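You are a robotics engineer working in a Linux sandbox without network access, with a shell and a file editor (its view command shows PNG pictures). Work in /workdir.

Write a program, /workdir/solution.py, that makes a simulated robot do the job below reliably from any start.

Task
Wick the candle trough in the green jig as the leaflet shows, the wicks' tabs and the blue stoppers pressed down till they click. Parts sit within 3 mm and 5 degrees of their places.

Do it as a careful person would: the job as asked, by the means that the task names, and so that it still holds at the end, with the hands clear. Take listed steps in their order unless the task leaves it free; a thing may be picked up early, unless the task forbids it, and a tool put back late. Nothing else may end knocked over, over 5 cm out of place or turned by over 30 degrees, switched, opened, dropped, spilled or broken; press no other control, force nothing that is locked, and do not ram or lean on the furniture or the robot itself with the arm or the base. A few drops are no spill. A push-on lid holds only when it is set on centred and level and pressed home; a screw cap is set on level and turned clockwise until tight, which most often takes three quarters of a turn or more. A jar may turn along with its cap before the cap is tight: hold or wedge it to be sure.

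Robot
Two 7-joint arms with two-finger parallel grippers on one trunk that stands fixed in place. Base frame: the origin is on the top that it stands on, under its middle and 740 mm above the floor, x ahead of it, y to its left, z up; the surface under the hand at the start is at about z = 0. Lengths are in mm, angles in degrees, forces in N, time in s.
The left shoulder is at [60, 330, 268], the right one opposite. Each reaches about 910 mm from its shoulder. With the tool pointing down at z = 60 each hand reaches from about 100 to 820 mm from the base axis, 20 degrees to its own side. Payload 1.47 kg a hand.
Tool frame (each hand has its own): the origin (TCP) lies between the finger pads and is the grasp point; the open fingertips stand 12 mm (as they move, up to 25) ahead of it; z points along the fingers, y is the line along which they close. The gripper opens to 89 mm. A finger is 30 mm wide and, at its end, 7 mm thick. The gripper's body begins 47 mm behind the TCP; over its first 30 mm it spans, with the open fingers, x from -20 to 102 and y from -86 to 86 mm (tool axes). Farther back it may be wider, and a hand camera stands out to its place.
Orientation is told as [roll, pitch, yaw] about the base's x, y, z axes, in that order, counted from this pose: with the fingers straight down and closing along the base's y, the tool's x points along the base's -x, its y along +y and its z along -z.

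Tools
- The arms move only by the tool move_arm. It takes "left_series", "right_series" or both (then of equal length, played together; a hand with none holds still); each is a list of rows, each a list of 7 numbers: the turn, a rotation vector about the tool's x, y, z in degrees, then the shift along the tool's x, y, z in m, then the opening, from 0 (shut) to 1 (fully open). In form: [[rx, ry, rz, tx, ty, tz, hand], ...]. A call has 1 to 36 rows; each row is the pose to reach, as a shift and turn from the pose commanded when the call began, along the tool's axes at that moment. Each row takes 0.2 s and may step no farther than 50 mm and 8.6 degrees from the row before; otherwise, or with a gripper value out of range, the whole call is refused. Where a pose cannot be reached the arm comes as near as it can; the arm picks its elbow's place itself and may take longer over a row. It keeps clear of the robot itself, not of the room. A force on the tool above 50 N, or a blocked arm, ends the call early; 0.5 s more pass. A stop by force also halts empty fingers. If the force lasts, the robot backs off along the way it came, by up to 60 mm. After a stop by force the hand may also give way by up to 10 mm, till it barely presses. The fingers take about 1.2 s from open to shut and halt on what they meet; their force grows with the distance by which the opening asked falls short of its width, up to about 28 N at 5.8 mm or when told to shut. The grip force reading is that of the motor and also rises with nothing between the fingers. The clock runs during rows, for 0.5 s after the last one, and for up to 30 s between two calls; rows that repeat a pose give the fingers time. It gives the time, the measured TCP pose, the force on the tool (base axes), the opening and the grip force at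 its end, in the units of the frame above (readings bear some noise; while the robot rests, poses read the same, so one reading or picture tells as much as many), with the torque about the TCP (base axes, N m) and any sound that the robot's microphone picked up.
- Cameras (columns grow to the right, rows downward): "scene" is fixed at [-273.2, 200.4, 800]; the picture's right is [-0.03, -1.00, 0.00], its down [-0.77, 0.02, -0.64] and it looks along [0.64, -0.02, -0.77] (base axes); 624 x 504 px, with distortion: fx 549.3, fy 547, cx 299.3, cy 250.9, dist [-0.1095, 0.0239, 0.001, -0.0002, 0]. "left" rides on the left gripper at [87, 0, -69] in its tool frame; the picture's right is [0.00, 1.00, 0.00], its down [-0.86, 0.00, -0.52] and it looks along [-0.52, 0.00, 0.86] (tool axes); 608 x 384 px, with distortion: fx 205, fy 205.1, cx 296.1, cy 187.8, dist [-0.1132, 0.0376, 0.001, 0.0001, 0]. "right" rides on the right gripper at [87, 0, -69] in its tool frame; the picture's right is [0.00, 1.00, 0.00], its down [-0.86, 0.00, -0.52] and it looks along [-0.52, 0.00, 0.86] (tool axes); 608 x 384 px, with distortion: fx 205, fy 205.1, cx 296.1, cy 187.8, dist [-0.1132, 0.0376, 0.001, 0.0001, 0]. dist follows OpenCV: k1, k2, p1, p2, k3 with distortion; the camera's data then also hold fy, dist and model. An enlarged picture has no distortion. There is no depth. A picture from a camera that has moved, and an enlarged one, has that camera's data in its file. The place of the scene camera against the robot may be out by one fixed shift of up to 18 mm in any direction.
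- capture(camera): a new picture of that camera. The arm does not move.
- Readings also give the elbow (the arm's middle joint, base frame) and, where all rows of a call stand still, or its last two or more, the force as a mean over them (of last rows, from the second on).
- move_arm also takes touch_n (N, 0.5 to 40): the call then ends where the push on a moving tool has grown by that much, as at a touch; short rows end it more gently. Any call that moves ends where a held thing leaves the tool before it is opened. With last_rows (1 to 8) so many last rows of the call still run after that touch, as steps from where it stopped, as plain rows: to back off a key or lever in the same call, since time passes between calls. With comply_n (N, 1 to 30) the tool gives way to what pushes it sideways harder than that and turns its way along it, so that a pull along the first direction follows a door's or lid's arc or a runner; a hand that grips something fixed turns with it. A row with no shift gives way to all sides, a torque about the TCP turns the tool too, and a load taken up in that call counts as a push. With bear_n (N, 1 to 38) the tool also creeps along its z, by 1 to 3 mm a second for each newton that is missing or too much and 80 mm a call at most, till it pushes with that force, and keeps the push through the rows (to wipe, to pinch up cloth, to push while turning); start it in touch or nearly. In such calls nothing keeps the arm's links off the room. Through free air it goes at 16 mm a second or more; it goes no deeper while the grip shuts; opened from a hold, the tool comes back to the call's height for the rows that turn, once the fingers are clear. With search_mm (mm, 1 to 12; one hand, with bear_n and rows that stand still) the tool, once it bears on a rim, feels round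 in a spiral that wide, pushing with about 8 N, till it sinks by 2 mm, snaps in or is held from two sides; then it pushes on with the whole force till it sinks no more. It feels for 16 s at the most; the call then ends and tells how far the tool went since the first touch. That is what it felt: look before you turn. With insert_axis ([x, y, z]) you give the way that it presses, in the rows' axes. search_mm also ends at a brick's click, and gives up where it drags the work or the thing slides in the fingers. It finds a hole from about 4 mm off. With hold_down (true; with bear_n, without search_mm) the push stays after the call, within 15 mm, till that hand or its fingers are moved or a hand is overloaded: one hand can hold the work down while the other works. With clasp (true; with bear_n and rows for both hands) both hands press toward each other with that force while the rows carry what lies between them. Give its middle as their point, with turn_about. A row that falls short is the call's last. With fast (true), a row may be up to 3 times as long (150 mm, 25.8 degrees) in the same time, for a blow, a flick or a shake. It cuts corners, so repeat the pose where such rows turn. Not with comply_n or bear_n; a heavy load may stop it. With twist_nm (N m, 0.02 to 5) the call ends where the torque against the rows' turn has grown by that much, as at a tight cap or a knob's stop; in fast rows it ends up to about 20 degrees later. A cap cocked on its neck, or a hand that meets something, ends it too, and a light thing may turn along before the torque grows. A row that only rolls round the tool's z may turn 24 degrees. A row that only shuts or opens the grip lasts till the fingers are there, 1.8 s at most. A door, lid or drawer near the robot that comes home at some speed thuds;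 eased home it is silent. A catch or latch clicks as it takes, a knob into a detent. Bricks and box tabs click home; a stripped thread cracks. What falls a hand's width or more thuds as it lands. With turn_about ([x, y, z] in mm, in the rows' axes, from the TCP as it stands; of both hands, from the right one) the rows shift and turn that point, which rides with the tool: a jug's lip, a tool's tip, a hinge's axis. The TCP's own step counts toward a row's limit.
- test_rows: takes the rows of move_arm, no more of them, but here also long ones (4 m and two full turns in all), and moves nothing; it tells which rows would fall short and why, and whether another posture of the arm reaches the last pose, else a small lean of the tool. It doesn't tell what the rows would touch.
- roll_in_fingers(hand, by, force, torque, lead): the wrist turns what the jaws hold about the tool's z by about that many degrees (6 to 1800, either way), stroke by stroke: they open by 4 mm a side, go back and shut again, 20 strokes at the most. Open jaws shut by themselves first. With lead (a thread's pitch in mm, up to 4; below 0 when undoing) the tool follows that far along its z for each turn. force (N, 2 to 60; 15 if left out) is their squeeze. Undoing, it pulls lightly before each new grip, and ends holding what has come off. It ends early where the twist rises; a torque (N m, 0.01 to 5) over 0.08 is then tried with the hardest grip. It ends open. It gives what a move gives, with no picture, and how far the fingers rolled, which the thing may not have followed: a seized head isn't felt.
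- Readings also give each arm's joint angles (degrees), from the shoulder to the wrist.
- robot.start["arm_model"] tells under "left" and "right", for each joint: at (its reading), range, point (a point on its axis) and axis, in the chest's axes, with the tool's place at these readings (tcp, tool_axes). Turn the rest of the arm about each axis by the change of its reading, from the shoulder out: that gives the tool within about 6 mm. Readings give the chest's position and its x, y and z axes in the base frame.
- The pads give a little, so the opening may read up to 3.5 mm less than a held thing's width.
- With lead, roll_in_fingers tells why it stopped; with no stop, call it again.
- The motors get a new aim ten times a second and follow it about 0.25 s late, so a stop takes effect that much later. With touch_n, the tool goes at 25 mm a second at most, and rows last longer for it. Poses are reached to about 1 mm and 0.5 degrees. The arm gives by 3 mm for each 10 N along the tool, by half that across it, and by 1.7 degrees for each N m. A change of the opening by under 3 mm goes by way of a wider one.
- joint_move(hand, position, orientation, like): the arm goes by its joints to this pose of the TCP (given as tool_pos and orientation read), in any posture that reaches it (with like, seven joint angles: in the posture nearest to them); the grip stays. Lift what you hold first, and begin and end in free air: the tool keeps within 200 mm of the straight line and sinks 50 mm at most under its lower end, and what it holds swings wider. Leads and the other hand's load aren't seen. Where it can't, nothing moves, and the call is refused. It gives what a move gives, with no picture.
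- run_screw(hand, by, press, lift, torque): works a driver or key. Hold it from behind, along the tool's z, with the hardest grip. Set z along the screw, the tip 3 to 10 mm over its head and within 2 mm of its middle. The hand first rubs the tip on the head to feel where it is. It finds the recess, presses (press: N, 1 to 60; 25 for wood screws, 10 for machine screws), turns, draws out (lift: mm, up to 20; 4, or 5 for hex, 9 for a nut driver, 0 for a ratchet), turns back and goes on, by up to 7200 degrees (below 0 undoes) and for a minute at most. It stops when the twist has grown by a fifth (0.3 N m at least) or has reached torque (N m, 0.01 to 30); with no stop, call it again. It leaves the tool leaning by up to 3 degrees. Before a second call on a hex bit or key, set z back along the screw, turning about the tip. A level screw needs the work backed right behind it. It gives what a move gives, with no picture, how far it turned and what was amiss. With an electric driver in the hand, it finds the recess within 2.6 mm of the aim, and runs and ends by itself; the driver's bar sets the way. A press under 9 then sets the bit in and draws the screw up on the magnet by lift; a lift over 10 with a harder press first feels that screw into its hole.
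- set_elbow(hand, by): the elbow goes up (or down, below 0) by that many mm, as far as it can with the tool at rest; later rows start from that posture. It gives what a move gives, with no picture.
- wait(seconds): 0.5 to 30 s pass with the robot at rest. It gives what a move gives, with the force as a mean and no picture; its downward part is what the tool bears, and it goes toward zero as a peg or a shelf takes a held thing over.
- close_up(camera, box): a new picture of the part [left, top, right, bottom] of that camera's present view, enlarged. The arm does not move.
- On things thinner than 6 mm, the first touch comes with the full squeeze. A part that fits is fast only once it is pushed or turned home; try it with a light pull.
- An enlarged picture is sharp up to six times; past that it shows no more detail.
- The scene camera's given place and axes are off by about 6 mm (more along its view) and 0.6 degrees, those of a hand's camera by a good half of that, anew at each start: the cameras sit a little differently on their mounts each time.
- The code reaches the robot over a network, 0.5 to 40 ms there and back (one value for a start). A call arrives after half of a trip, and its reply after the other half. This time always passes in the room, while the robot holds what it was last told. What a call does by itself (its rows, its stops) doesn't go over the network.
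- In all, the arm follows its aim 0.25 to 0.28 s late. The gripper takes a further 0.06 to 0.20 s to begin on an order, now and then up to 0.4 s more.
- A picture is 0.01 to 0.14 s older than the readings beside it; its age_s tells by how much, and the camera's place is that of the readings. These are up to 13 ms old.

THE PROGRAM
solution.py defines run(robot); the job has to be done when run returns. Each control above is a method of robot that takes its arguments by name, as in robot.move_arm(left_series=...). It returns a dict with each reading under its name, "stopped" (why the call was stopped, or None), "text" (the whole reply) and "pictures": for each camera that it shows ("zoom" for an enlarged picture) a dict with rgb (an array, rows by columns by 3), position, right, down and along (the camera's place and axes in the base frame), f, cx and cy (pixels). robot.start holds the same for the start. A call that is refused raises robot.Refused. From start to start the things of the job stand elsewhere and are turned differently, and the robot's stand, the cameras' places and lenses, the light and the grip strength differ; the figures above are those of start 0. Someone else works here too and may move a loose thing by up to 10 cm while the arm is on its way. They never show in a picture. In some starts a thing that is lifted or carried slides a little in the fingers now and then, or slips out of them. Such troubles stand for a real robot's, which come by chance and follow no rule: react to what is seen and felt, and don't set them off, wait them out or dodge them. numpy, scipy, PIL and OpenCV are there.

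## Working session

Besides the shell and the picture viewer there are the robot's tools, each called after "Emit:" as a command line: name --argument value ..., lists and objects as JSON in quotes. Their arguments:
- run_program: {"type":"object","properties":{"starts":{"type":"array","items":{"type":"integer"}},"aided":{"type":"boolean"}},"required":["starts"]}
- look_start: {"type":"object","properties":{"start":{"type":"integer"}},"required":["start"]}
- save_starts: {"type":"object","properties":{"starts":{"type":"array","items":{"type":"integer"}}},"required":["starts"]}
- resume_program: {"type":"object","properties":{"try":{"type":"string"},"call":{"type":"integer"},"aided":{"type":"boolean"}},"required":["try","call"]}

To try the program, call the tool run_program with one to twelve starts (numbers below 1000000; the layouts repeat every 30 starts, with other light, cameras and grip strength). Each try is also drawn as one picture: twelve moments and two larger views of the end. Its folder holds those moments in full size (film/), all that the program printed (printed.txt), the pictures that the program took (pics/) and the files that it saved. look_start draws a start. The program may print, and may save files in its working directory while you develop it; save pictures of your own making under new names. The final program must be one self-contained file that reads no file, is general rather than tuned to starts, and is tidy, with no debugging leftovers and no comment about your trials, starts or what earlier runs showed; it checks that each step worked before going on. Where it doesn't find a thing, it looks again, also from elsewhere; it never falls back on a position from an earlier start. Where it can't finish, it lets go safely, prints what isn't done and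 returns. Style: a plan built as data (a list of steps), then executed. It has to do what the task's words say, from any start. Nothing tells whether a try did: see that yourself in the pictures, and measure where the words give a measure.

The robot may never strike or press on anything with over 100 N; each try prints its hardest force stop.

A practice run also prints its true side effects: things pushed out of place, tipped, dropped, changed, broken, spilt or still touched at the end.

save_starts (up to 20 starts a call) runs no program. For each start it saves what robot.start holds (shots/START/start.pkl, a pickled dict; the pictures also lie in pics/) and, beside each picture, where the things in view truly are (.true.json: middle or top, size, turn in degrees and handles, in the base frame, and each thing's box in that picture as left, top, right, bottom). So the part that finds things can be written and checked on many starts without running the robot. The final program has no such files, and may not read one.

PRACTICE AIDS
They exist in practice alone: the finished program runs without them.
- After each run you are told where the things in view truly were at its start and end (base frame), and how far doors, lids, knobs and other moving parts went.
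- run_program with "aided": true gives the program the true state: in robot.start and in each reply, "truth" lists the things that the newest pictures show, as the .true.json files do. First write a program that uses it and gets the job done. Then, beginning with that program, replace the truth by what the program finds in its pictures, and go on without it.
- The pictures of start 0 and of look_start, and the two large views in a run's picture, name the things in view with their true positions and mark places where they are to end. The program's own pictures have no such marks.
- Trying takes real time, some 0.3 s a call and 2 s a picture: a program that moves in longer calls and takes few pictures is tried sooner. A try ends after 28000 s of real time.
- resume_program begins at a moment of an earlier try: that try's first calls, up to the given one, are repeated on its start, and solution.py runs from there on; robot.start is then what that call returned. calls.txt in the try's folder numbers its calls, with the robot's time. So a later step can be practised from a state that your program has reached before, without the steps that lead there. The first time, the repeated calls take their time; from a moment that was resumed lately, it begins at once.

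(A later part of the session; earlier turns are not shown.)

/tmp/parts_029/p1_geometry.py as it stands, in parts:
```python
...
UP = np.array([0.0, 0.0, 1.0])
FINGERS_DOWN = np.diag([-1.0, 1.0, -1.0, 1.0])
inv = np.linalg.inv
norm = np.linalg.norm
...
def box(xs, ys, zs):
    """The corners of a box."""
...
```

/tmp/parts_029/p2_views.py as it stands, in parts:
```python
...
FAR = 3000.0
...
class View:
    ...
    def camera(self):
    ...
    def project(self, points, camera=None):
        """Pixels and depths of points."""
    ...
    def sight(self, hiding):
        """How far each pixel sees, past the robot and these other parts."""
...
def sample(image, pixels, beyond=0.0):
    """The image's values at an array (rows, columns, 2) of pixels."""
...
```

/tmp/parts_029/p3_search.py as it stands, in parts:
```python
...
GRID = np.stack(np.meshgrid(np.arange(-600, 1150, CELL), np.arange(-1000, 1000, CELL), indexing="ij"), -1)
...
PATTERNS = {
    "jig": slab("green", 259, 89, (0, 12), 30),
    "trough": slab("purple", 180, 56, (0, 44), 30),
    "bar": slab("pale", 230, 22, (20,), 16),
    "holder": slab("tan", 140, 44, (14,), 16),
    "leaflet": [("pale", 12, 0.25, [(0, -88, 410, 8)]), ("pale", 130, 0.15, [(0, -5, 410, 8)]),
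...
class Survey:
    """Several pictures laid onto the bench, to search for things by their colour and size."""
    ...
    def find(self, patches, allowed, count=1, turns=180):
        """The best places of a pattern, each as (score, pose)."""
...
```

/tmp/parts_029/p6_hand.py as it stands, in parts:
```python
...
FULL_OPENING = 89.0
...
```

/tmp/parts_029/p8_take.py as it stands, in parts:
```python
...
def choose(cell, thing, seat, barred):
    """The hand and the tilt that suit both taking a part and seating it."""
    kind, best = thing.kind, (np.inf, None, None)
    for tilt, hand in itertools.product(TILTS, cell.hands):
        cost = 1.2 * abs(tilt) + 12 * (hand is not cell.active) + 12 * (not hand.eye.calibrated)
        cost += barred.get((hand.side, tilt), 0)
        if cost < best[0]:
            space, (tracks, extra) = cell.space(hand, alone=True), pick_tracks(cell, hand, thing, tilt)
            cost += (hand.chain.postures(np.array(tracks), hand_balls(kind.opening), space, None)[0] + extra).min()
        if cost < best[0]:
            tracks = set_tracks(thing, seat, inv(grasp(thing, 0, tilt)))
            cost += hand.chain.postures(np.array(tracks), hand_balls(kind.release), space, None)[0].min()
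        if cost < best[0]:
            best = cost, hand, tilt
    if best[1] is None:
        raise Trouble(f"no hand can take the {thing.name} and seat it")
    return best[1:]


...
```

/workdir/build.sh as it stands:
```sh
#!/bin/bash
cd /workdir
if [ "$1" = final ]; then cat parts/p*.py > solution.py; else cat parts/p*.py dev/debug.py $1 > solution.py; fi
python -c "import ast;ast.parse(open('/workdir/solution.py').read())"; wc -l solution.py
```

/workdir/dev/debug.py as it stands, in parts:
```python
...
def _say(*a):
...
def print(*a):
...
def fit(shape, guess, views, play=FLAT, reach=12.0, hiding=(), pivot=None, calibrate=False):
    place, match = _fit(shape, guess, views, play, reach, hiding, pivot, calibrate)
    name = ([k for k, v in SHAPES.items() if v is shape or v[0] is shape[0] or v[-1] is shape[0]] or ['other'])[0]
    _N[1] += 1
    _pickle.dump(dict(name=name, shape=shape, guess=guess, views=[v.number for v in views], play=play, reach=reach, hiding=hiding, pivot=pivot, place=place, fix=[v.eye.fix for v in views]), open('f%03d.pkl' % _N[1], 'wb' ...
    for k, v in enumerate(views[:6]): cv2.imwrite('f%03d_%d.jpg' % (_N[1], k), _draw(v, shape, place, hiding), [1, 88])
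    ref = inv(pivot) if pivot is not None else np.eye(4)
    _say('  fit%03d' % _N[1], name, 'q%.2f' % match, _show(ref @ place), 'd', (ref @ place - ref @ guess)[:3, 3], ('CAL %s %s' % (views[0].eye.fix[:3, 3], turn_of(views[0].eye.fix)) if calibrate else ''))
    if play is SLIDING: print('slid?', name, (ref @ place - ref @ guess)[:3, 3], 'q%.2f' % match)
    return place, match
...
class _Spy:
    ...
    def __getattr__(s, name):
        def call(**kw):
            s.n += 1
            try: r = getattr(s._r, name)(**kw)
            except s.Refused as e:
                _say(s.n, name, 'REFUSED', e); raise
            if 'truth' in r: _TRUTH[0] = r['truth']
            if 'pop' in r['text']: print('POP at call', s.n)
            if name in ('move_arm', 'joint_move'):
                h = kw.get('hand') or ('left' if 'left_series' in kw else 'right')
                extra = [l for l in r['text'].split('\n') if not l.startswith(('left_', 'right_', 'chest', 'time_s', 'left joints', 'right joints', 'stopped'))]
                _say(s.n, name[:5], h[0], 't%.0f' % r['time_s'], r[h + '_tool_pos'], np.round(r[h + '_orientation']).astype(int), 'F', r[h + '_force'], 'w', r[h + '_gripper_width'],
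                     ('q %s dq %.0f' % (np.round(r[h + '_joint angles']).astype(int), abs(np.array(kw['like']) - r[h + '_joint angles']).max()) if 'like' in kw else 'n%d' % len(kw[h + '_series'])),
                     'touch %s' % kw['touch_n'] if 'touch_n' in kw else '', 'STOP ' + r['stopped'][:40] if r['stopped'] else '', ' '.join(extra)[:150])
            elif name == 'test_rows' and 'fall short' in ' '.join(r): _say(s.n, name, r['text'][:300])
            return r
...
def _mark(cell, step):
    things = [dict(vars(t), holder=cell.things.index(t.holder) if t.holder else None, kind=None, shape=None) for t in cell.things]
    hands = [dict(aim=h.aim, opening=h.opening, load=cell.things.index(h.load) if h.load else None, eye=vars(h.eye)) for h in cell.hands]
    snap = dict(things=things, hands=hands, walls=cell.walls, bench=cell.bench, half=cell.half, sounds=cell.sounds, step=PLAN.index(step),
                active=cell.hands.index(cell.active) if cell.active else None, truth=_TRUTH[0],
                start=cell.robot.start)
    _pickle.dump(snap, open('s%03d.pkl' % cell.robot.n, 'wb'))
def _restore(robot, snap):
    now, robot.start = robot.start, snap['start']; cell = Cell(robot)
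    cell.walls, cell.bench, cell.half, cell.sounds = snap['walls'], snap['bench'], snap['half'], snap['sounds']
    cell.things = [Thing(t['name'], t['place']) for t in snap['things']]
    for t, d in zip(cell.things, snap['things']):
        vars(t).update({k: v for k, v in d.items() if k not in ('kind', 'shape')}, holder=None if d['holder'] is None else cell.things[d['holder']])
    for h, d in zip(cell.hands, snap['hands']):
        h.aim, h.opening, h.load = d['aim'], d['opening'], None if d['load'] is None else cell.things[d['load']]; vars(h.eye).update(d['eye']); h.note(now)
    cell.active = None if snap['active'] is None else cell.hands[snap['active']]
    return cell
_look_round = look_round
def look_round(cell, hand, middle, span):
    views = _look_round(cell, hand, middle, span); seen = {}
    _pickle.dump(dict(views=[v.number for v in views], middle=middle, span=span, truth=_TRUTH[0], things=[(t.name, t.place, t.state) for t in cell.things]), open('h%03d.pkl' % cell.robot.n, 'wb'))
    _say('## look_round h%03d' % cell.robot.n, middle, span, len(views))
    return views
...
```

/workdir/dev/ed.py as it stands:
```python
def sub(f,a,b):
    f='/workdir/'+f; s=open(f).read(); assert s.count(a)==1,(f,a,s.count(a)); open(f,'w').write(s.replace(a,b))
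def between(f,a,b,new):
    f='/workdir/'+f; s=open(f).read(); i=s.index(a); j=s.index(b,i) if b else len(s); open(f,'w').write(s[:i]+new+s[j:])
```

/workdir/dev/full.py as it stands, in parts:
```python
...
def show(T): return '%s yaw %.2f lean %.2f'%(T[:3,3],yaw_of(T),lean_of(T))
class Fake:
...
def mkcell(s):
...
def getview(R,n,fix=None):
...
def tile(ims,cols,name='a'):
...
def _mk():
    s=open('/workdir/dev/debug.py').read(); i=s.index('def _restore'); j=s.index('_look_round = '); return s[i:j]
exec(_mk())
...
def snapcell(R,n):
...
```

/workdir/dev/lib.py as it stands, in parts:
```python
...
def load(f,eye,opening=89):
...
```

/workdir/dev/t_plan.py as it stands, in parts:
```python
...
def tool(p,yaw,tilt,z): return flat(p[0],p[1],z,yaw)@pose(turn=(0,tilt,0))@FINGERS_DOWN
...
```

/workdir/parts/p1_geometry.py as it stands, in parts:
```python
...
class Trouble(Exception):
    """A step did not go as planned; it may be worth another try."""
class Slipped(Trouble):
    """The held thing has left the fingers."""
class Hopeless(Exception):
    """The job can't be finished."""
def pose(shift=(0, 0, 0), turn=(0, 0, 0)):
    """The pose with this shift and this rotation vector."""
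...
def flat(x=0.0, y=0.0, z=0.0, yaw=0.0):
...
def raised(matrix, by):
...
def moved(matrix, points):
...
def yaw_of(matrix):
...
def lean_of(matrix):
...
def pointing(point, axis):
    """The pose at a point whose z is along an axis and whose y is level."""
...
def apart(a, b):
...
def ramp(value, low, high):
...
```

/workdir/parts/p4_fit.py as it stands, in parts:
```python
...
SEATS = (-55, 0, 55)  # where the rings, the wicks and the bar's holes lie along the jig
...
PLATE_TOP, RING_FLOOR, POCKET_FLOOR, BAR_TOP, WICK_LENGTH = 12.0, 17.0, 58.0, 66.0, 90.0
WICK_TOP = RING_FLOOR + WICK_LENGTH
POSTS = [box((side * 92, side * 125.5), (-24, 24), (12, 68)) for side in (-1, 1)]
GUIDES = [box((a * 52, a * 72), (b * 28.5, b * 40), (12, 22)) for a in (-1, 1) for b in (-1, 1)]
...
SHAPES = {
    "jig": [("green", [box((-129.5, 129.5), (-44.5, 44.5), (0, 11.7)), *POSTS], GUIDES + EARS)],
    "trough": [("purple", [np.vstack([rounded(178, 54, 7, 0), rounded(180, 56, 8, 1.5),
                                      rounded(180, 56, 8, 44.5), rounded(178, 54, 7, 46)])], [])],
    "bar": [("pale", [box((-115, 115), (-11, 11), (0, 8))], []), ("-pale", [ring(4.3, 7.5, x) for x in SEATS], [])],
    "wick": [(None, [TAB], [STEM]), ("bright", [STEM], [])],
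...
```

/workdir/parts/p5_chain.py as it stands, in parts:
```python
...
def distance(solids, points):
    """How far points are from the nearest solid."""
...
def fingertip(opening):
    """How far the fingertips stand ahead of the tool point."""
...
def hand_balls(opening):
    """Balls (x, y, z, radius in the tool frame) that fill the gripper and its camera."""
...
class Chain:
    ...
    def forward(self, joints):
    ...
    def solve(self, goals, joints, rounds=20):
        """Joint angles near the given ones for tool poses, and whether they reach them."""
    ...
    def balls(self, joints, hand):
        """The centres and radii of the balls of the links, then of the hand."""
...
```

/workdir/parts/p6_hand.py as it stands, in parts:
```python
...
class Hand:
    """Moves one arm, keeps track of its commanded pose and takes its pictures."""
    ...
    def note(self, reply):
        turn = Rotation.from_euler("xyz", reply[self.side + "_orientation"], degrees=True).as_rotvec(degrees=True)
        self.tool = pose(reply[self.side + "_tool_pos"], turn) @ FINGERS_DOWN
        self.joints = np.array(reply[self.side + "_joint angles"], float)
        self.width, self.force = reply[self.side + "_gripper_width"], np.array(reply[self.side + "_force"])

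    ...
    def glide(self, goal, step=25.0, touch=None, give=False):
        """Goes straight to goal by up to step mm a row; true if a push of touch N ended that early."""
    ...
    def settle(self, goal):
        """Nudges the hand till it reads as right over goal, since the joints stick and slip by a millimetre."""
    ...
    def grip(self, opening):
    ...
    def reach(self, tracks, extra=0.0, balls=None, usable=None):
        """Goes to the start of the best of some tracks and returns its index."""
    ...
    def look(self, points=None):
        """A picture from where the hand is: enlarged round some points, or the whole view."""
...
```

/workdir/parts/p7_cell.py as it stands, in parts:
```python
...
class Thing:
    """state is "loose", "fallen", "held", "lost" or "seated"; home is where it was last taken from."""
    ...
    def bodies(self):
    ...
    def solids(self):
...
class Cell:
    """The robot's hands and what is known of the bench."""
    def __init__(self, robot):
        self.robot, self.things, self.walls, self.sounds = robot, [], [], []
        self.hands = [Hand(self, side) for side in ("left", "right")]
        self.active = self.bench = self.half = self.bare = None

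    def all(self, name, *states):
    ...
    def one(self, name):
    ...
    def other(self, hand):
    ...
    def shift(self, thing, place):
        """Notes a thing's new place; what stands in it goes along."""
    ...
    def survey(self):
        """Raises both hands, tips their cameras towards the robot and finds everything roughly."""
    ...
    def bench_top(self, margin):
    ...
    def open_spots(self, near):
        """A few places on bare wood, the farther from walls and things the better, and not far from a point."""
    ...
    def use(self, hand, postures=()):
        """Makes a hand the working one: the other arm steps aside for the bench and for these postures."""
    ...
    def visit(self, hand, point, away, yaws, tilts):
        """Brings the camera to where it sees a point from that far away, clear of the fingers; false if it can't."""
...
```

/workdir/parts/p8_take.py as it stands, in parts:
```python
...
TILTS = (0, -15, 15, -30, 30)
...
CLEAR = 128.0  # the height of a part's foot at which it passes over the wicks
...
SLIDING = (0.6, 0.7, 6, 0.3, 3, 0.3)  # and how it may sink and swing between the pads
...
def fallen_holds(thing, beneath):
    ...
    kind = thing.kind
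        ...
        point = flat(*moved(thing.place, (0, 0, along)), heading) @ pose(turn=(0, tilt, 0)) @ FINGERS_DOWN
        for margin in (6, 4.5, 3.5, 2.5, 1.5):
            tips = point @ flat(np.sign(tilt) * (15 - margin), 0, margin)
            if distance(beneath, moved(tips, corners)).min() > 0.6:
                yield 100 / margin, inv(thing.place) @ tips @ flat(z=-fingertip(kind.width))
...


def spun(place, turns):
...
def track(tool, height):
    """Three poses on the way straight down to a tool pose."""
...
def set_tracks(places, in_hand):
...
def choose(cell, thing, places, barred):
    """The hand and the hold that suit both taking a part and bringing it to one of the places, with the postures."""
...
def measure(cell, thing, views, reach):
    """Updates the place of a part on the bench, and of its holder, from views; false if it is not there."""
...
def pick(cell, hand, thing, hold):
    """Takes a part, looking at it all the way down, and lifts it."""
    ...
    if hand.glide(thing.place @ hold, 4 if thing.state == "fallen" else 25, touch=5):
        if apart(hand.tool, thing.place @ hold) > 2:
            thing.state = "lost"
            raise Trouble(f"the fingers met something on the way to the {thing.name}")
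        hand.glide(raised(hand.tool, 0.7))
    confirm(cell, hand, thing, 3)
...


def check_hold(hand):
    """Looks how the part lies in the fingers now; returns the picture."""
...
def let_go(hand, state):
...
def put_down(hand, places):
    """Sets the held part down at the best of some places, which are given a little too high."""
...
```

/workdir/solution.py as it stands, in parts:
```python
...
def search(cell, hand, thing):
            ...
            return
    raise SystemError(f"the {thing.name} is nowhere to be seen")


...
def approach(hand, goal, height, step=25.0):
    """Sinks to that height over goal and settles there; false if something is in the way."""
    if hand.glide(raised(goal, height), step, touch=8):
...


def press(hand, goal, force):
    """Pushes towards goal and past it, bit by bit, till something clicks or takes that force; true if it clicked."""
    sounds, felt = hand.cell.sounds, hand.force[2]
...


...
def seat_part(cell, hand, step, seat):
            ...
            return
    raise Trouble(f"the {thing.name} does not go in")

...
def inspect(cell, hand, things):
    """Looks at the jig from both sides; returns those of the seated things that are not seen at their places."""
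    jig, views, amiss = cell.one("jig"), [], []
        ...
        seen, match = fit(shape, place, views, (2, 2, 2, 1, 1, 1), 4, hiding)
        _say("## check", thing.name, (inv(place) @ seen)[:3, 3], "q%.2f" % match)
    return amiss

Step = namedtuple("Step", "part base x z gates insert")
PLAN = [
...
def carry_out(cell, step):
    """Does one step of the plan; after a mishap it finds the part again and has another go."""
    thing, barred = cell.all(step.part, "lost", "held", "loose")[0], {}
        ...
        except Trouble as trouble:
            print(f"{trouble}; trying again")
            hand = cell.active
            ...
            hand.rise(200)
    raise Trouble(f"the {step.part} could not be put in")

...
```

```bash
cd /workdir && python - <<'E'
exec(open('/workdir/dev/ed.py').read())
sub('parts/p8_take.py','''        for margin in (6, 4.5, 3.5, 2.5, 1.5):''','''        for margin, room in ((6, 1), (4.5, 0.6), (3.5, 0.6), (2.5, 0.4), (1.3, -1)):''')
sub('parts/p8_take.py','''.min() > 0.6:''','''.min() > room:''')
sub('parts/p8_take.py','''        if apart(hand.tool, thing.place @ hold) > 2:''','''        if apart(hand.tool, thing.place @ hold) > 3:''')
sub('parts/p8_take.py','''        hand.glide(raised(hand.tool, 0.7))''','''        hand.glide(hand.tool)''')
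E
cat > parts/p9_recover.py <<'E'


# ---------------------------------------------------------------- finding a thing again

ANYHOW = (10, 10, 10, 10, 10, 10)
TUMBLED = (4, 4, 4, 20, 20, 0)


def look_round(cell, middle, span):
    """Pictures of the bench within span of a point, slanting in from four sides or as many as a hand gets to."""
    views = []
    for hand in (cell.active, cell.other(cell.active)):
        if len(views) < 3:
            cell.use(hand)
            for yaw in yaw_of(hand.aim @ FINGERS_DOWN) + np.array([0, 90, 180, 270]):
                yaws = yaw + np.array([0, -25, 25])
                if (cell.visit(hand, middle, 150 + span, yaws, (-25, -12))
                        or cell.visit(hand, middle, 200 + span, yaws, (0, 25))):
                    views.append(hand.look(middle + box((-span, span), (-span, span), (0,))))
    return views


def find_flat(cell, thing, views, middle, span):
    """Looks for the jig, the trough, the bar or a part's holder; true if the thing is then in view."""
    target = thing.holder or thing
    near = cell.bench_top(0) & (norm(GRID - middle[:2], axis=2) < 1.5 * span)
    for _, place in Survey(views, cell.hiding("leaflet")).find(PATTERNS[target.name.split()[-1]], near, 2):
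        if thing.holder:
            place, match = fit(target.shape, place, views, reach=14)
        else:
            place, match = fit(target.shape, raised(place, 6), views, ANYHOW, 16)
        if match > (0.55 if thing.kind else 0.3):
            cell.shift(target, place if thing.kind else flat(*place[:2, 3], 0, yaw_of(place)))
            return not thing.holder or measure(cell, thing, views, 4)
    return False


class Sighting:
    """Tells, for points in space, how well several pictures agree on a wick or stopper that is not accounted for."""

    def __init__(self, cell, name, views, middle):
        self.views, self.images, self.cell = views, [], cell
        self.known = [part for thing in cell.all(name, "loose", "seated") for part in thing.solids()]
        for view in views:
            image = view.colours["blue"]
            if name == "wick":
                scale = view.focal[0] / norm(view.camera[:3, 3] - middle)
                level = view.rgb.min(2)
                ground = cv2.morphologyEx(level, cv2.MORPH_OPEN, np.ones((int(4 * scale + 4) | 1,) * 2, "u1"))
                image = ramp((level - ground) / (ground + 30), 0.05, 0.35)
            self.images.append(np.where(view.sight(cell.hiding("leaflet")) == FAR, image, -1).astype("f4"))

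    def at(self, points):
        """points is (rows, columns, 3); the picture that agrees best is left out, since it may show mere glare."""
        values = np.array([sample(image, view.project(points)[0], -1) for view, image in zip(self.views, self.images)])
        seen, values = values > -0.1, np.maximum(values, 0)
        score = (values.sum(0) - values.max(0)) / np.maximum(seen.sum(0) - 1, 1.5)
        on_bench = (abs(moved(inv(self.cell.bench), points)[..., :2]) < self.cell.half).all(2)
        return score * on_bench * (distance(self.known, points) > 4) * (points[..., 2] > -1)

    def best(self, middle, span, pitch, count):
        """The points over the bench round middle at which the pictures agree best, and their scores."""
        steps = np.arange(-span, span, pitch)
        plane, found = middle + np.stack(np.meshgrid(steps, steps, [0]), -1)[:, :, 0], []
        for z in np.arange(1, 80, pitch):
            score = self.at(plane + z * UP).ravel()
            top = np.argsort(-score)[:count]
            found.append(np.column_stack([plane.reshape(-1, 3)[top] + z * UP, score[top]]))
        found = np.vstack(found)
        found = found[np.argsort(-found[:, 3])[:count]]
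        return found[:, :3], found[:, 3]


def stray_wicks(sighting, middle, span):
    """The two poses, tab at either end, of the best wick-long line."""
    points = sighting.best(middle, span, 1.5, 1000)[0]
    a, b = points[np.random.default_rng(0).integers(len(points), size=(2, 60000))]
    keep = np.nonzero(abs(norm(b - a, axis=1) - 55) < 35)[0][:6000]
    if not keep.size:
        return []
    axes = (b - a)[keep] / norm((b - a)[keep], axis=1, keepdims=True)
    lines = (a + b)[keep, None] / 2 + np.arange(-96, 97, 3)[:, None] * axes[:, None]
    sums = np.cumsum(sighting.at(lines), 1)
    score = 2 * (sums[:, 35:-5] - sums[:, 5:-35]) - (sums[:, 40:] - sums[:, :-40])
    line, start = np.unravel_index(score.argmax(), score.shape)
    centre = lines[line, start + 20] + 1.5 * axes[line]
    return [pointing(centre - WICK_LENGTH / 2 * axis, axis) for axis in (axes[line], -axes[line])] * bool(score.max() > 5)


def stray_stoppers(sighting, middle, span):
    """The poses in which a stopper may rest at the best blue blob."""
    points, score = sighting.best(middle, span, 2.5, 150)
    near = cdist(points, points) < 11
    blob = near[(near @ score).argmax()]
    if score[blob].sum() < 20:
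        return []
    centre = np.average(points[blob], 0, score[blob])
    attitudes = [(0, 0), (0, 180), *itertools.product(range(0, 360, 45), (49, 90))]
    return [flat(*centre, yaw) @ pose(turn=(0, lean, 0)) @ flat(z=-6) for yaw, lean in attitudes]


def find_stray(cell, thing, views, middle, span):
    """Looks for a wick or a stopper that may lie anyhow, then looks closer; true if it is found."""
    strays, centre = (stray_wicks, flat(z=45)) if thing.name == "wick" else (stray_stoppers, flat(z=6))
    guesses = strays(Sighting(cell, thing.name, views, middle), middle, span)
    if guesses:
        middle, span = (guesses[0] @ centre)[:3, 3] * (1, 1, 0), centre[2, 3] + 20
        views = look_round(cell, middle + 10 * UP, span)
        guesses = strays(Sighting(cell, thing.name, views, middle), middle, span) if len(views) > 1 else []
    fits = [fit(thing.shape, guess, views, TUMBLED, 4, pivot=guess @ centre) for guess in guesses]
    place, match = max(fits, key=lambda each: each[1], default=(None, 0))
    if match > 0.5:
        standing = lean_of(place) < 7
        thing.place = pointing((place @ centre)[:3, 3], UP if standing else place[:3, 2]) @ inv(centre)
        thing.state, thing.holder = "loose" if standing else "fallen", None
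    return match > 0.5


def search(cell, thing):
    """Looks for a lost thing round where it was last, then farther and farther out."""
    last, small = thing.place[:3, 3] * (1, 1, 0), thing.name in ("wick", "stopper")
    tiles = [np.r_[point, 0] for point in GRID[::60, ::60][cell.bench_top(40)[::60, ::60]] if norm(point) < 800]
    tiles.sort(key=lambda tile: norm(tile - last))
    for middle, span in [(last, 110), (last, 200), *((tile, 170) for tile in tiles)]:
        views = look_round(cell, middle, span)
        if len(views) > 1 and (thing.holder or not small) and find_flat(cell, thing, views, middle, span):
            thing.state = "loose"
        if thing.state != "lost" or len(views) > 1 and small and find_stray(cell, thing, views, middle, span):
            return
    raise Hopeless(f"the {thing.name} is nowhere to be seen")
E
cat > parts/pa_seat.py <<'E'


# ---------------------------------------------------------------- seating a part

NUDGES = ((0, 0), (0, 0), (1.3, 0), (-1.3, 0), (0, 1.3), (0, -1.3))  # along the tool's x and y


def approach(hand, goal, height, step=25.0):
    """Sinks to that height over goal and settles there; false if something is in the way."""
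    if hand.glide(raised(goal, height), step, touch=8):
        return False
    hand.settle(raised(goal, height))
    return True


def press(hand, goal, force, stride):
    """Pushes towards goal and past it, bit by bit, till something clicks or takes that force; true if it clicked."""
    sounds = hand.cell.sounds
    before = len(sounds)
    for height in np.arange(hand.aim[2, 3] - goal[2, 3] - stride, -12, -stride):
        if hand.force[2] > force or "snap" in sounds[before:]:
            break
        hand.glide(raised(goal, height), 1, give=True)
    return "snap" in sounds[before:]


def set_down(hand, goal, gates):
    """Lowers the held part through each gate till it bears, and centres it; false if it is blocked."""
    for gate, step in zip(gates, (25, 2)):
        if not approach(hand, goal, gate + 2, step):
            return False
    hand.glide(raised(goal, -6), 1, touch=8)
    gap = hand.tool[2, 3] - goal[2, 3]
    if gap < 4.5:
        hand.glide(raised(goal, gap + 1), give=True)
        hand.settle(raised(goal, gap + 1))
    return gap < 4.5


def snap_in(hand, goal, gates):
    """Presses the held wick's tab into its ring; false if it does not click."""
    before = len(hand.cell.sounds)
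    if approach(hand, goal, gates[0] + 2):
        press(hand, goal, 10, 1.5)
    return "snap" in hand.cell.sounds[before:]


def thread_on(hand, goal, gates):
    """Brings the wick's tip just into the held stopper, to let that slide down: a firm hand would lever the tab out."""
    if approach(hand, goal, gates[0] + 1, 4):
        for _ in range(7):
            if hand.force[2] > 4:
                break
            if hand.tool[2, 3] - goal[2, 3] < gates[0] - 1.4:
                return True
            hand.glide(raised(hand.aim, -0.8))
    return False


def release_places(step, thing, seat):
    """The ways in which a part can stand over its seat, at the height of the last gate."""
    return spun(raised(seat, step.gates[-1] - seat[2, 3]), thing.kind.turns)


def seat_part(hand, step, seat):
    """Carries the held part over its seat, puts it in and lets go; a stopper is lined up with the tip of its wick."""
    thing = hand.load
    tracks = set_tracks(release_places(step, thing, seat), thing.in_hand)
    seat = spun(seat, thing.kind.turns)[hand.reach(tracks, balls=hand_balls(thing.kind.release))]
    hover = hand.aim[2, 3]
    for nudge in NUDGES:
        view, target = check_hold(hand), seat
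        if thing.name == "stopper":
            rise = WICK_TOP - BAR_TOP
            tip, match = fit(SHAPES["tip"], raised(seat, rise), [view], (2, 2, 0, 0, 0, 0), 2.5, thing.bodies())
            target = raised(tip, -rise) if match > 0.7 else seat
        goal = target @ inv(thing.in_hand)
        goal = flat(*moved(flat(yaw=yaw_of(goal)), (*nudge, 0))) @ goal
        if step.insert(hand, goal, [gate - seat[2, 3] for gate in step.gates]):
            let_go(hand, "seated")
            thing.place = target
        hand.rise(hover, 2 if thing.name == "bar" else 25)
        if not hand.load:
            return
    raise Trouble(f"the {thing.name} does not go in")


def press_on(cell, thing):
    """Presses a seated wick by its tip, or a stopper with a finger on each side of its wick.

    Returns how far above the part's seated height the fingers stopped.
    """
    hand, point = cell.active, thing.place[:3, 3] + thing.kind.height * UP
    opening, force, stride = (0, 5, 0.8) if thing.name == "wick" else (9, 12, 1.2)
    hand.grip(opening)
    ways = list(itertools.product(yaw_of(hand.aim @ FINGERS_DOWN) + np.arange(0, 360, 30), TILTS))
    goals = [flat(*point, yaw) @ pose(turn=(0, tilt, 0)) @ FINGERS_DOWN @ flat(z=-fingertip(opening))
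             for yaw, tilt in ways]
    hover = CLEAR + 12 - point[2]
    tracks = [track(raised(goal, 14), hover - 14) for goal in goals]
    goal = goals[hand.reach(tracks, [1.2 * abs(tilt) for _, tilt in ways])]
    before = len(cell.sounds)
    hand.glide(raised(goal, 4 if thing.name == "wick" else 8), 2, touch=4)
    if "snap" not in cell.sounds[before:]:
        press(hand, goal, force, stride)
    height = hand.tool[2, 3] - goal[2, 3]
    hand.rise(goal[2, 3] + hover, 2)
    return height


def secure(cell, seat):
    """Presses the seated parts, the nearest first, till each has clicked, and once more for each tab that popped out."""
    parts = cell.all("stopper", "seated") + cell.all("wick", "seated")
    queue = sorted(parts, key=lambda part: round(norm((part.place - seat)[:2, 3]) / 55))
    for _ in range(14):
        owed = len(parts) + cell.sounds.count("pop") - cell.sounds.count("snap")
        if owed <= 0 or not queue:
            cell.sounds += ["snap"] * owed
            return
        part, before = queue.pop(0), len(cell.sounds)
        height = press_on(cell, part)
        if "snap" not in cell.sounds[before:] and height < -6:
            part.state = "lost"
            raise Trouble(f"a {part.name} is not in its place")
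        if "snap" not in cell.sounds[before:] and height > 3:
            raise Trouble(f"a {part.name} does not go down")
        if "pop" in cell.sounds[before:]:
            queue.insert(0, min(cell.all("wick", "seated"), key=lambda wick: apart(wick.place, part.place)))
    raise Trouble("a wick's tab does not stay in its ring")


def inspect(cell, things):
    """Looks at the jig from both sides; returns those of the seated things that are not seen at their places."""
    hand, jig, views, amiss = cell.active, cell.one("jig"), [], []
    for turn in (60, 240):
        yaws = yaw_of(jig.place) + turn + np.array([0, 30, 60, -25, 85])
        if cell.visit(hand, jig.place[:3, 3] + 60 * UP, 240, yaws, (0, -12, 15)):
            views.append(hand.look(moved(jig.place, box((-130, 130), (-45, 45), (0, 110)))))
    for thing in things if views else ():
        hiding = {"trough": [moved(jig.place, part) for part in POSTS + GUIDES] + cell.hiding("bar"),
                  "bar": cell.hiding("stopper")}.get(thing.name, [])
        shape, place = thing.shape, thing.place
        if thing.name == "wick":
            shape, place = SHAPES["tip"], raised(place, WICK_LENGTH)
        seen, match = fit(shape, place, views, (2, 2, 1, 1, 1, 1), 4, hiding)
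        _say("## check", thing.name, (inv(place) @ seen)[:3, 3], "q%.2f" % match)
        if match < (0.3 if thing.name == "wick" else 0.65) or (abs((seen - place)[:3, 3]) > (3, 3, 5)).any():
            amiss.append(thing)
    return amiss


# ---------------------------------------------------------------- the plan

# A part goes to x, z of its base. Gates are the heights of its foot at which it passes something tight on the way.
Step = namedtuple("Step", "part base x z gates insert")
PLAN = [
    Step("trough", "jig", 0, PLATE_TOP, (68, 22), set_down),
    *(Step("wick", "trough", x, RING_FLOOR - PLATE_TOP, (21.5,), snap_in) for x in SEATS),
    Step("bar", "jig", 0, POCKET_FLOOR, (WICK_TOP, 68), set_down),
    *(Step("stopper", "trough", x, BAR_TOP - PLATE_TOP, (WICK_TOP + 5,), thread_on) for x in SEATS),
]


def seat_of(cell, step):
    return cell.one(step.base).place @ flat(step.x, 0, step.z)


def fetch(cell, step, thing, barred):
    """Takes a part so that it can go to its seat; a fallen one may first be stood up or laid down in the open."""
    aims = [release_places(step, thing, seat_of(cell, step))]
    if thing.state == "fallen":
        spots = [place for spot in cell.open_spots(thing.place[:3, 3]) for place in spun(flat(*spot), 6)]
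        lying = [raised(spot, 18) @ pose(turn=(0, 90, 0)) for spot in spots]
        aims = [[raised(spot, 8) for spot in spots] if thing.name == "wick" else aims[0], lying]
    for places in filter(len, aims):
        choice = choose(cell, thing, places, barred)
        if choice:
            key, hand, hold, postures = choice
            _say("## STEP", step.part, thing.state, key, "lean %.0f" % lean_of(places[0]))
            barred[key] += 50
            cell.use(hand, postures)
            pick(cell, hand, thing, hold)
            if places[0][2, 3] < 20 and thing.kind.pinches:
                put_down(hand, places)
            return
    raise Trouble(f"no hand can take the {thing.name} and seat it")


def back_off(cell):
    """Puts back what the working hand holds and lifts the hand out of the way."""
    hand = cell.active
    if hand.load:
        hand.rise(hand.aim[2, 3] + CLEAR - (hand.tool @ hand.load.in_hand)[2, 3], 2)
        put_down(hand, [raised(hand.load.home, 8)])
    hand.grip(max(hand.opening, min(hand.width + 20, FULL_OPENING)))
    hand.rise(170)


def carry_out(cell, step):
    """Does one step of the plan; after a mishap it finds the part again and has another go."""
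    barred, thing, shaken = Counter(), None, False
    for _ in range(12):
        _mark(cell, step)
        if not thing or thing.state != "seated":
            thing = min(cell.all(step.part, "held", "lost", "fallen", "loose"), key=lambda each: each.mishaps // 3)
        try:
            if shaken:
                shaken = False
                back_off(cell)
            for each in (cell.one("jig"), thing):
                if each.state == "lost":
                    search(cell, each)
            if thing.state != "seated":
                fetch(cell, step, thing, barred)
            if thing.state == "held":
                seat_part(cell.active, step, seat_of(cell, step))
            if thing.state == "seated":
                secure(cell, seat_of(cell, step))
                if step.insert is not set_down or not inspect(cell, [thing]):
                    return
                thing.state = "lost"
                raise Trouble(f"the {thing.name} does not sit right")
        except Trouble as trouble:
            print(f"{trouble}; trying again")
            thing.mishaps, shaken = thing.mishaps + 1, True
    raise Hopeless(f"the {step.part} could not be put in")


def give_up(cell):
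    """Puts back what is held or, failing that, lowers it till it bears and lets it go there."""
    hand = cell.active
    for lower in (False, True):
        try:
            if lower and hand.load:
                hand.glide(raised(hand.aim, -hand.aim[2, 3]), touch=4)
                let_go(hand, "lost")
            return back_off(cell)
        except Trouble as trouble:
            print(trouble)


def run(robot):
    cell, remaining = Cell(robot), list(PLAN)
    try:
        cell.survey()
        while remaining:
            carry_out(cell, remaining[0])
            remaining.pop(0)
        amiss = inspect(cell, [thing for thing in cell.things if thing.state == "seated"])
        secure(cell, cell.one("jig").place)
        print(f"Not seen in place: {', '.join(thing.name for thing in amiss)}" if amiss else "The trough is wicked.")
    except (Hopeless, Trouble) as trouble:
        print(f"Stopped, as {trouble}. Not done: {', '.join(step.part for step in remaining) or 'the last check'}")
        give_up(cell)
E
python - <<'E'
exec(open('/workdir/dev/ed.py').read())
sub('parts/p7_cell.py','''        self.active = self.bench = self.half = self.bare = None
''','''        self.active, self.bench, self.half, self.bare = self.hands[0], None, None, None
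''')
sub('dev/debug.py','half=cell.half,','half=cell.half, bare=cell.bare,')
sub('dev/debug.py','''    cell.things = [Thing(t['name']''','''    cell.bare = snap['bare'] if 'bare' in snap else cell.bench_top(30)
    cell.things = [Thing(t['name']''')
sub('dev/debug.py','''cell.active = None if snap['active'] is None else cell.hands[snap['active']]''','''cell.active = cell.hands[snap['active'] or 0]''')
sub('dev/debug.py','''def look_round(cell, hand, middle, span):
    views = _look_round(cell, hand, middle, span); seen = {}''','''def look_round(cell, middle, span):
    views = _look_round(cell, middle, span); seen = {}''')
sub('dev/debug.py','''truth=_TRUTH[0], things=''','''truth=_TRUTH[0], bench=cell.bench, half=cell.half, things=''')
E
cat > /tmp/a.py <<'E'
exec(open('/workdir/dev/full.py').read())
R='runs/029_start16'
cell,snap=snapcell(R,145)
thing=cell.all('wick','lost')[0]
ims=[]
for n in (160,174):
    h=pickle.load(open(R+'/h%03d.pkl'%n,'rb')); V=[getview(R,k) for k in h['views']]
    t0=time.time(); S=Sighting(cell,'wick',V,h['middle']); G=stray_wicks(S,h['middle'],h['span']); print(time.time()-t0)
    for g in G:
        P,q=fit(thing.shape,g,V,TUMBLED,4,pivot=g@flat(z=45)); print(show(g),'->',show(P),moved(P,(0,0,45)),q)
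    if n==160: ims=[cv2.cvtColor((np.clip(i*200+55,0,255)).astype('u1'),8) for i in S.images]
tile(ims,2)
E
python /tmp/a.py
```

```text
3.4551045894622803
[147.18  -1.66  14.32] yaw -97.13 lean 87.63 -> [147.05  -2.79  13.91] yaw -97.13 lean 88.14 [141.52 -47.43  15.37] 0.8025
[136.03 -90.89  18.04] yaw -97.13 lean 92.37 -> [136.25 -92.79  14.63] yaw 84.81 lean 89.71 [141.5  -48.1   14.86] 0.945
6.6768176555633545
[135.81 -90.73  16.  ] yaw 82.41 lean 90.00 -> [136.73 -90.1   16.92] yaw -97.13 lean 90.93 [141.96 -45.41  16.19] 0.8755364806866953
[147.7   -1.52  16.  ] yaw -97.59 lean 90.00 -> [147.73   2.27  15.13] yaw -97.29 lean 88.63 [142.26 -42.39  16.21] 0.8504273504273504
```

View /workdir/v/a.png

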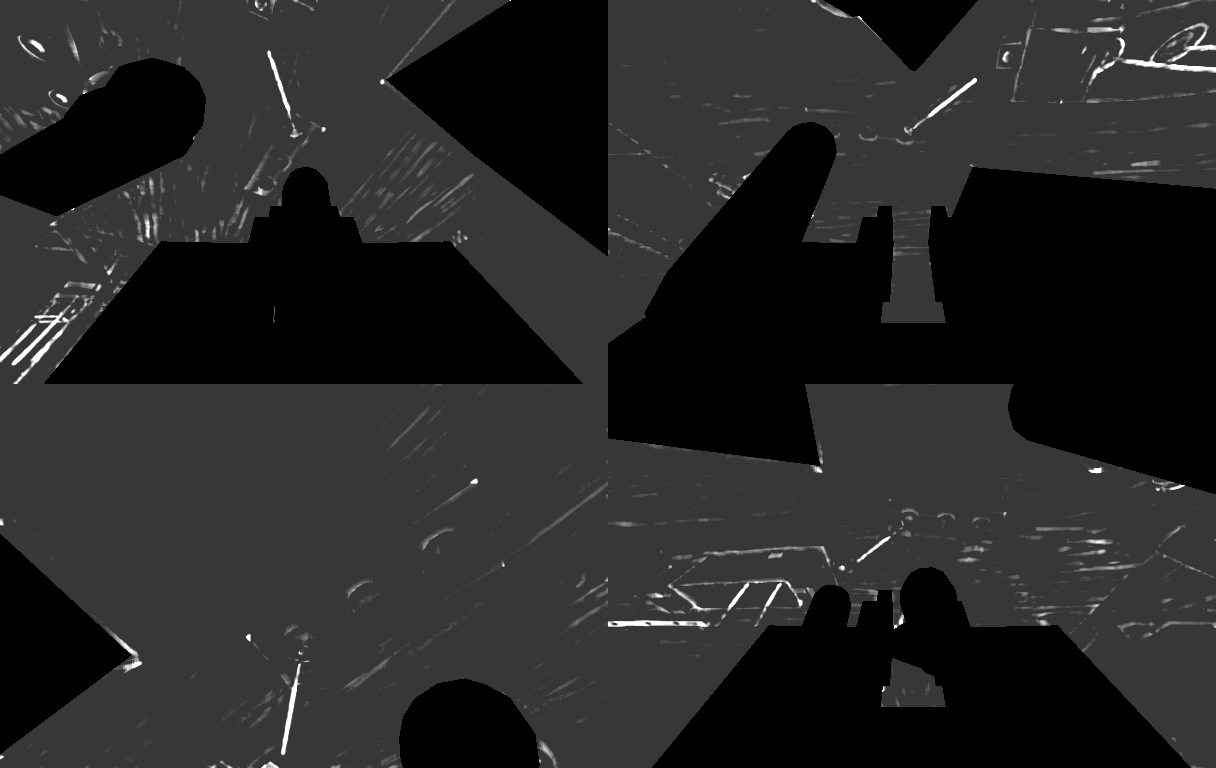

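```bash
cd /workdir && cat > dev/kin.py <<'E'
exec(open('/workdir/dev/full.py').read())
_say=lambda *a: LOG.append(' '.join(map(str,a))); _mark=lambda *a:None; LOG=[]
class Kin:
    Refused=KeyError
    def __init__(s,cell): s.cell=cell; s.n=0; s.start=cell.robot.start; s.q={h.side:h.joints.copy() for h in cell.hands}; s.w={h.side:89. for h in cell.hands}; s.H={h.side:h for h in cell.hands}; s.travel=0; s.gap=1e3
    def reply(s,text=''):
        r=dict(stopped=None,text=text); s.n+=1
        B=[h.chain.balls(s.q[k],hand_balls(s.w[k])) for k,h in s.H.items()]
        s.gap=min(s.gap,(cdist(B[0][0][0],B[1][0][0])-B[0][1][:,None]-B[1][1]).min())
        for k,h in s.H.items():
            T=h.chain.forward(s.q[k])[0]
            r.update({k+'_tool_pos':T[:3,3],k+'_orientation':Rotation.from_matrix((T@FINGERS_DOWN)[:3,:3]).as_euler('xyz',degrees=True),k+'_joint angles':s.q[k],k+'_gripper_width':s.w[k],k+'_force':[0,0,0]})
        return r
    def move_arm(s,touch_n=None,**kw):
        for k,rows in kw.items():
            k=k.split('_')[0]; h=s.H[k]
            for r in rows[::3]+rows[-1:]: s.q[k]=h.chain.solve((h.aim@pose(np.array(r[3:6])*1000,r[:3]))[None],s.q[k][None],8)[0][0]
            s.w[k]=max(rows[-1][6]*89,s.want if s.want and rows[-1][6]==0 else 0)
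        return s.reply()
    want=0
    def joint_move(s,hand,like,**kw): s.travel+=abs(s.q[hand]-like)[:6].max(); s.q[hand]=np.array(like); return s.reply()
    def test_rows(s,**kw): return {}
    def wait(s,**kw): return s.reply()
Hand.look=lambda s,p=None:0
fit=lambda shape,guess,*a,**k:(guess,1.0)
def _press(hand,goal,force,stride): hand.glide(goal); hand.cell.sounds.append('snap'); return True
press=_press
def _sd(hand,goal,gates): hand.glide(goal); return True
_set_down=set_down; set_down=_sd; PLAN=[s._replace(insert=_sd) if s.insert is _set_down else s for s in PLAN]
_pick=pick
def pick(cell,hand,thing,hold):
    cell.robot.want=thing.kind.width-.5; return _pick(cell,hand,thing,hold)
_park=Cell.park
def park(self,hand,postures):
    q=hand.joints.copy(); _park(self,hand,postures)
    if abs(q-hand.joints).max()>1: _say('park',hand.side[0],hand.joints.round().astype(int))
Cell.park=park
def start_cell(s):
    f=glob.glob('/workdir/runs/0[23]?_start%d/s010.pkl'%s)
    if f:
        snap=pickle.load(open(sorted(f)[-1],'rb')); cell=_restore(Fake(snap['start']),snap)
        for h in cell.hands: h.joints=h.chain.solve(h.aim[None],h.joints[None],40)[0][0]; h.tool=h.aim
    else:
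        cell=mkcell(s); cell.bare=cell.bench_top(30)
    cell.robot=Kin(cell)
    for h in cell.hands: h.robot=cell.robot
    return cell
E
cat > dev/t_kin.py <<'E'
exec(open('/workdir/dev/kin.py').read())
for s in map(int,sys.argv[1:]):
    cell=start_cell(s); LOG.clear(); t0=time.time(); _p=print; print=_say
    try:
        for step in PLAN: carry_out(cell,step)
    except Exception as e: _say('FAILED',repr(e))
    print=_p
    import re
    print(s,'%.0fs calls %d travel %.0f gap %.0f'%(time.time()-t0,cell.robot.n,cell.robot.travel,cell.robot.gap),' | '.join(re.sub(r"np.float64|## STEP |loose |lean 0|\.0|[(),']",'',l) for l in LOG if 'check' not in l),flush=True)
E
export OMP_NUM_THREADS=1; (python dev/t_kin.py 1 17 0 2 3 7 8 > /tmp/k1.txt 2>&1 & python dev/t_kin.py 13 9 11 12 14 16 18 > /tmp/k2.txt 2>&1; wait); cat /tmp/k1.txt /tmp/k2.txt
```

```text
1 38s calls 159 travel 1709 gap 43 trough right 0 0 -10 4  | park l [  17   -3    6   38    0   72 -124] | wick right 0 0 -10 11  | wick right 0 0 -10 11  | wick right 0 0 -10 11  | bar left -3 0 -10 3  | park r [-130   18  -11  119    0  109  110] | stopper left 3 0 -10 4  | park r [ 32 -50   2  83   0 100 110] | stopper left 3 0 -10 4  | stopper left 3 0 -10 4 
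17 24s calls 139 travel 1162 gap 46 trough left 0 0 -10 4  | park r [ 102  -48   -2   84    0   87 -134] | wick left 0 0 -10 11  | wick left 0 0 -10 11  | wick left 0 0 -10 11  | bar left 3 0 -10 3  | stopper left -3 0 -10 4  | stopper left 0 0 -10 3  | stopper left -3 0 -10 4 
0 20s calls 146 travel 1318 gap 61 trough left 0 0 -10 4  | park r [  45  -47   -4   87    0   97 -134] | wick left 0 0 -10 11  | wick left 0 0 -10 11  | wick left 0 0 -10 11  | bar left 0 0 -10 3  | stopper left 0 0 -10 3  | stopper left 3 0 -10 4  | stopper right 0 0 -10 3  | park l [ 99 -49 -11  86   0  63 -97]
2 16s calls 134 travel 1060 gap 198 trough left 0 0 -10 4  | park r [  26  -44    1   90    0  109 -129] | wick left 0 0 -10 11  | wick left 0 0 -10 11  | wick left 0 0 -10 11  | bar left 0 0 -10 3  | stopper left 3 0 -10 4  | stopper left -3 0 -10 4  | stopper left -5 0 -9 4 
3 15s calls 135 travel 1019 gap 138 trough left 0 0 -10 4  | park r [  71  -28    0   49    0   61 -138] | wick left 0 0 -10 11  | wick left 0 0 -10 11  | wick left 0 0 -10 11  | bar left 0 0 -10 3  | stopper left 0 0 -10 3  | stopper left 0 0 -10 3  | stopper left 0 0 -10 3 
7 30s calls 155 travel 1568 gap 39 trough left 0 0 -10 4  | park r [  99  -40   -8   79    0  106 -136] | wick left 0 0 -10 11  | wick left 0 0 -10 11  | park r [ 132  -32   15   44    0   57 -136] | wick left 0 0 -10 11  | bar left 0 0 -10 3  | stopper left 3 0 -10 4  | stopper right 0 0 -10 3  | park l [  42  -30    2   53    0   45 -144] | stopper right -3 0 -10 4 
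8 15s calls 149 travel 1372 gap 63 trough left 0 0 -10 4  | park r [  45  -47   -4   87    0   97 -118] | wick left 0 0 -10 11  | wick left 0 0 -10 11  | wick left 0 0 -10 11  | bar left 0 0 -10 3  | stopper left 3 0 -10 4  | stopper right 0 0 -10 3  | park l [126 -41  13  74   0  83 152] | stopper right 0 0 -10 3 
13 38s calls 140 travel 1209 gap 87 trough right -3 0 -10 5  | park l [-164  -57    3   67    0   86 -119] | wick right 0 0 -10 11  | park l [-136  -54   -7   54    0   88 -119] | wick right 0 0 -10 11  | wick right 0 0 -10 11  | bar right 3 0 -10 3  | stopper right 0 0 -10 3  | stopper right 0 0 -10 3  | stopper right 0 0 -10 3 
9 22s calls 130 travel 992 gap 201 trough left 0 0 -10 4  | park r [  51  -23    3   38    0  108 -120] | wick left 0 0 -10 11  | wick left 0 0 -10 11  | wick left 0 0 -10 11  | bar left 0 0 -10 3  | stopper left 0 0 -10 3  | stopper left 0 0 -10 3  | stopper left 3 0 -10 4 
11 20s calls 132 travel 946 gap 143 trough left 0 0 -10 4  | park r [  86  -48   15   88    0  102 -144] | wick left 0 0 -10 11  | wick left 0 0 -10 11  | wick left 0 0 -10 11  | bar left 0 0 -10 3  | stopper left 0 0 -10 3  | stopper left 0 0 -10 3  | stopper left 0 0 -10 3 
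12 19s calls 143 travel 1384 gap 50 trough left 0 0 -10 4  | park r [  86  -48   15   88    0  102 -135] | wick left 0 0 -10 11  | wick left 0 0 -10 11  | wick left 0 0 -10 11  | bar left 0 0 -10 3  | stopper left -3 0 -10 4  | stopper right 0 0 -10 3  | park l [134 -57   5  85   0  99 -29] | stopper right 0 0 -10 3 
14 18s calls 143 travel 1246 gap 76 trough left 0 0 -10 4  | park r [  51  -23    3   38    0  108 -125] | wick left 0 0 -10 11  | wick left 0 0 -10 11  | wick left 0 0 -10 11  | bar left 0 0 -10 3  | stopper right -3 0 -10 4  | park l [108 -52   1  81   0  63  97] | stopper right 0 0 -10 3  | stopper right 0 0 -10 3 
16 21s calls 142 travel 1289 gap 76 trough left 0 0 -10 4  | park r [  99  -40   -8   79    0  106 -130] | wick left 0 0 -10 11  | park r [ 148  -41   -2   65    0   59 -130] | wick left 0 0 -10 11  | wick left 0 0 -10 11  | bar left 0 0 -10 3  | stopper left -3 0 -10 4  | stopper left -3 0 -10 4  | stopper left 0 0 -10 3 
18 13s calls 146 travel 1483 gap 68 trough left 3 0 -10 5  | park r [  45  -47   -4   87    0   97 -141] | wick left 0 0 -10 11  | wick left 0 0 -10 11  | wick left 0 0 -10 11  | bar left 3 0 -10 3  | stopper left 3 0 -10 4  | stopper left -3 0 -10 4  | stopper left -3 0 -10 4 
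```

```bash
cd /workdir && cat >> dev/debug.py <<'E'
_find_stray = find_stray
def find_stray(cell, thing, views, middle, span):
    found = _find_stray(cell, thing, views, middle, span)
    c = moved(thing.place, (0, 0, 45 if thing.name == 'wick' else 4))
    T = [t for t in _TRUTH[0] if t['name'] == ('trough wick' if thing.name == 'wick' else 'wick stopper')]
    _say('## stray', thing.name, found, thing.state, c, 'lean %.0f' % lean_of(thing.place), 'truth', min([t['centre'] for t in T], key=lambda p: norm(p - c), default=None))
    return found
E
cat > dev/inject.py <<'E'
_pick = pick; _DROP = {}
def pick(cell, hand, thing, hold):
    _pick(cell, hand, thing, hold)
    if not _DROP:
        _DROP['r'] = r = np.random.default_rng(int(abs(cell.hands[0].chain.home).sum() * 10) + SEED)
        _DROP.update(wick=r.integers(3), stopper=r.integers(3))
    r = _DROP['r']
    if thing.name in _DROP:
        _DROP[thing.name] -= 1
        if _DROP[thing.name] == -1:
            p = hand.aim[:3, 3]
            hand.glide(flat(*r.uniform(-7, 7, 2), -r.uniform(10, 45)) @ pose(p, r.uniform(-6, 6, 3)) @ pose(-p) @ hand.aim)
            hand.load, thing.state, thing.place = None, 'lost', hand.tool @ thing.in_hand
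            hand.grip(thing.kind.opening)
            raise Slipped('DROPPED ' + thing.name)
E
(echo "SEED=0"; cat dev/inject.py) > /tmp/inj.py; python - <<'E'
exec(open('/workdir/dev/ed.py').read())
sub('dev/debug.py',"    if play is SLIDING: print('slid?'","    if play is SLIDING: _say('## slid?'")
sub('dev/debug.py',"if 'pop' in r['text']: print('POP at call', s.n)","if 'pop' in r['text']: _say('## POP at call', s.n)")
E
./build.sh /tmp/inj.py
```

```text
1672 solution.py
```

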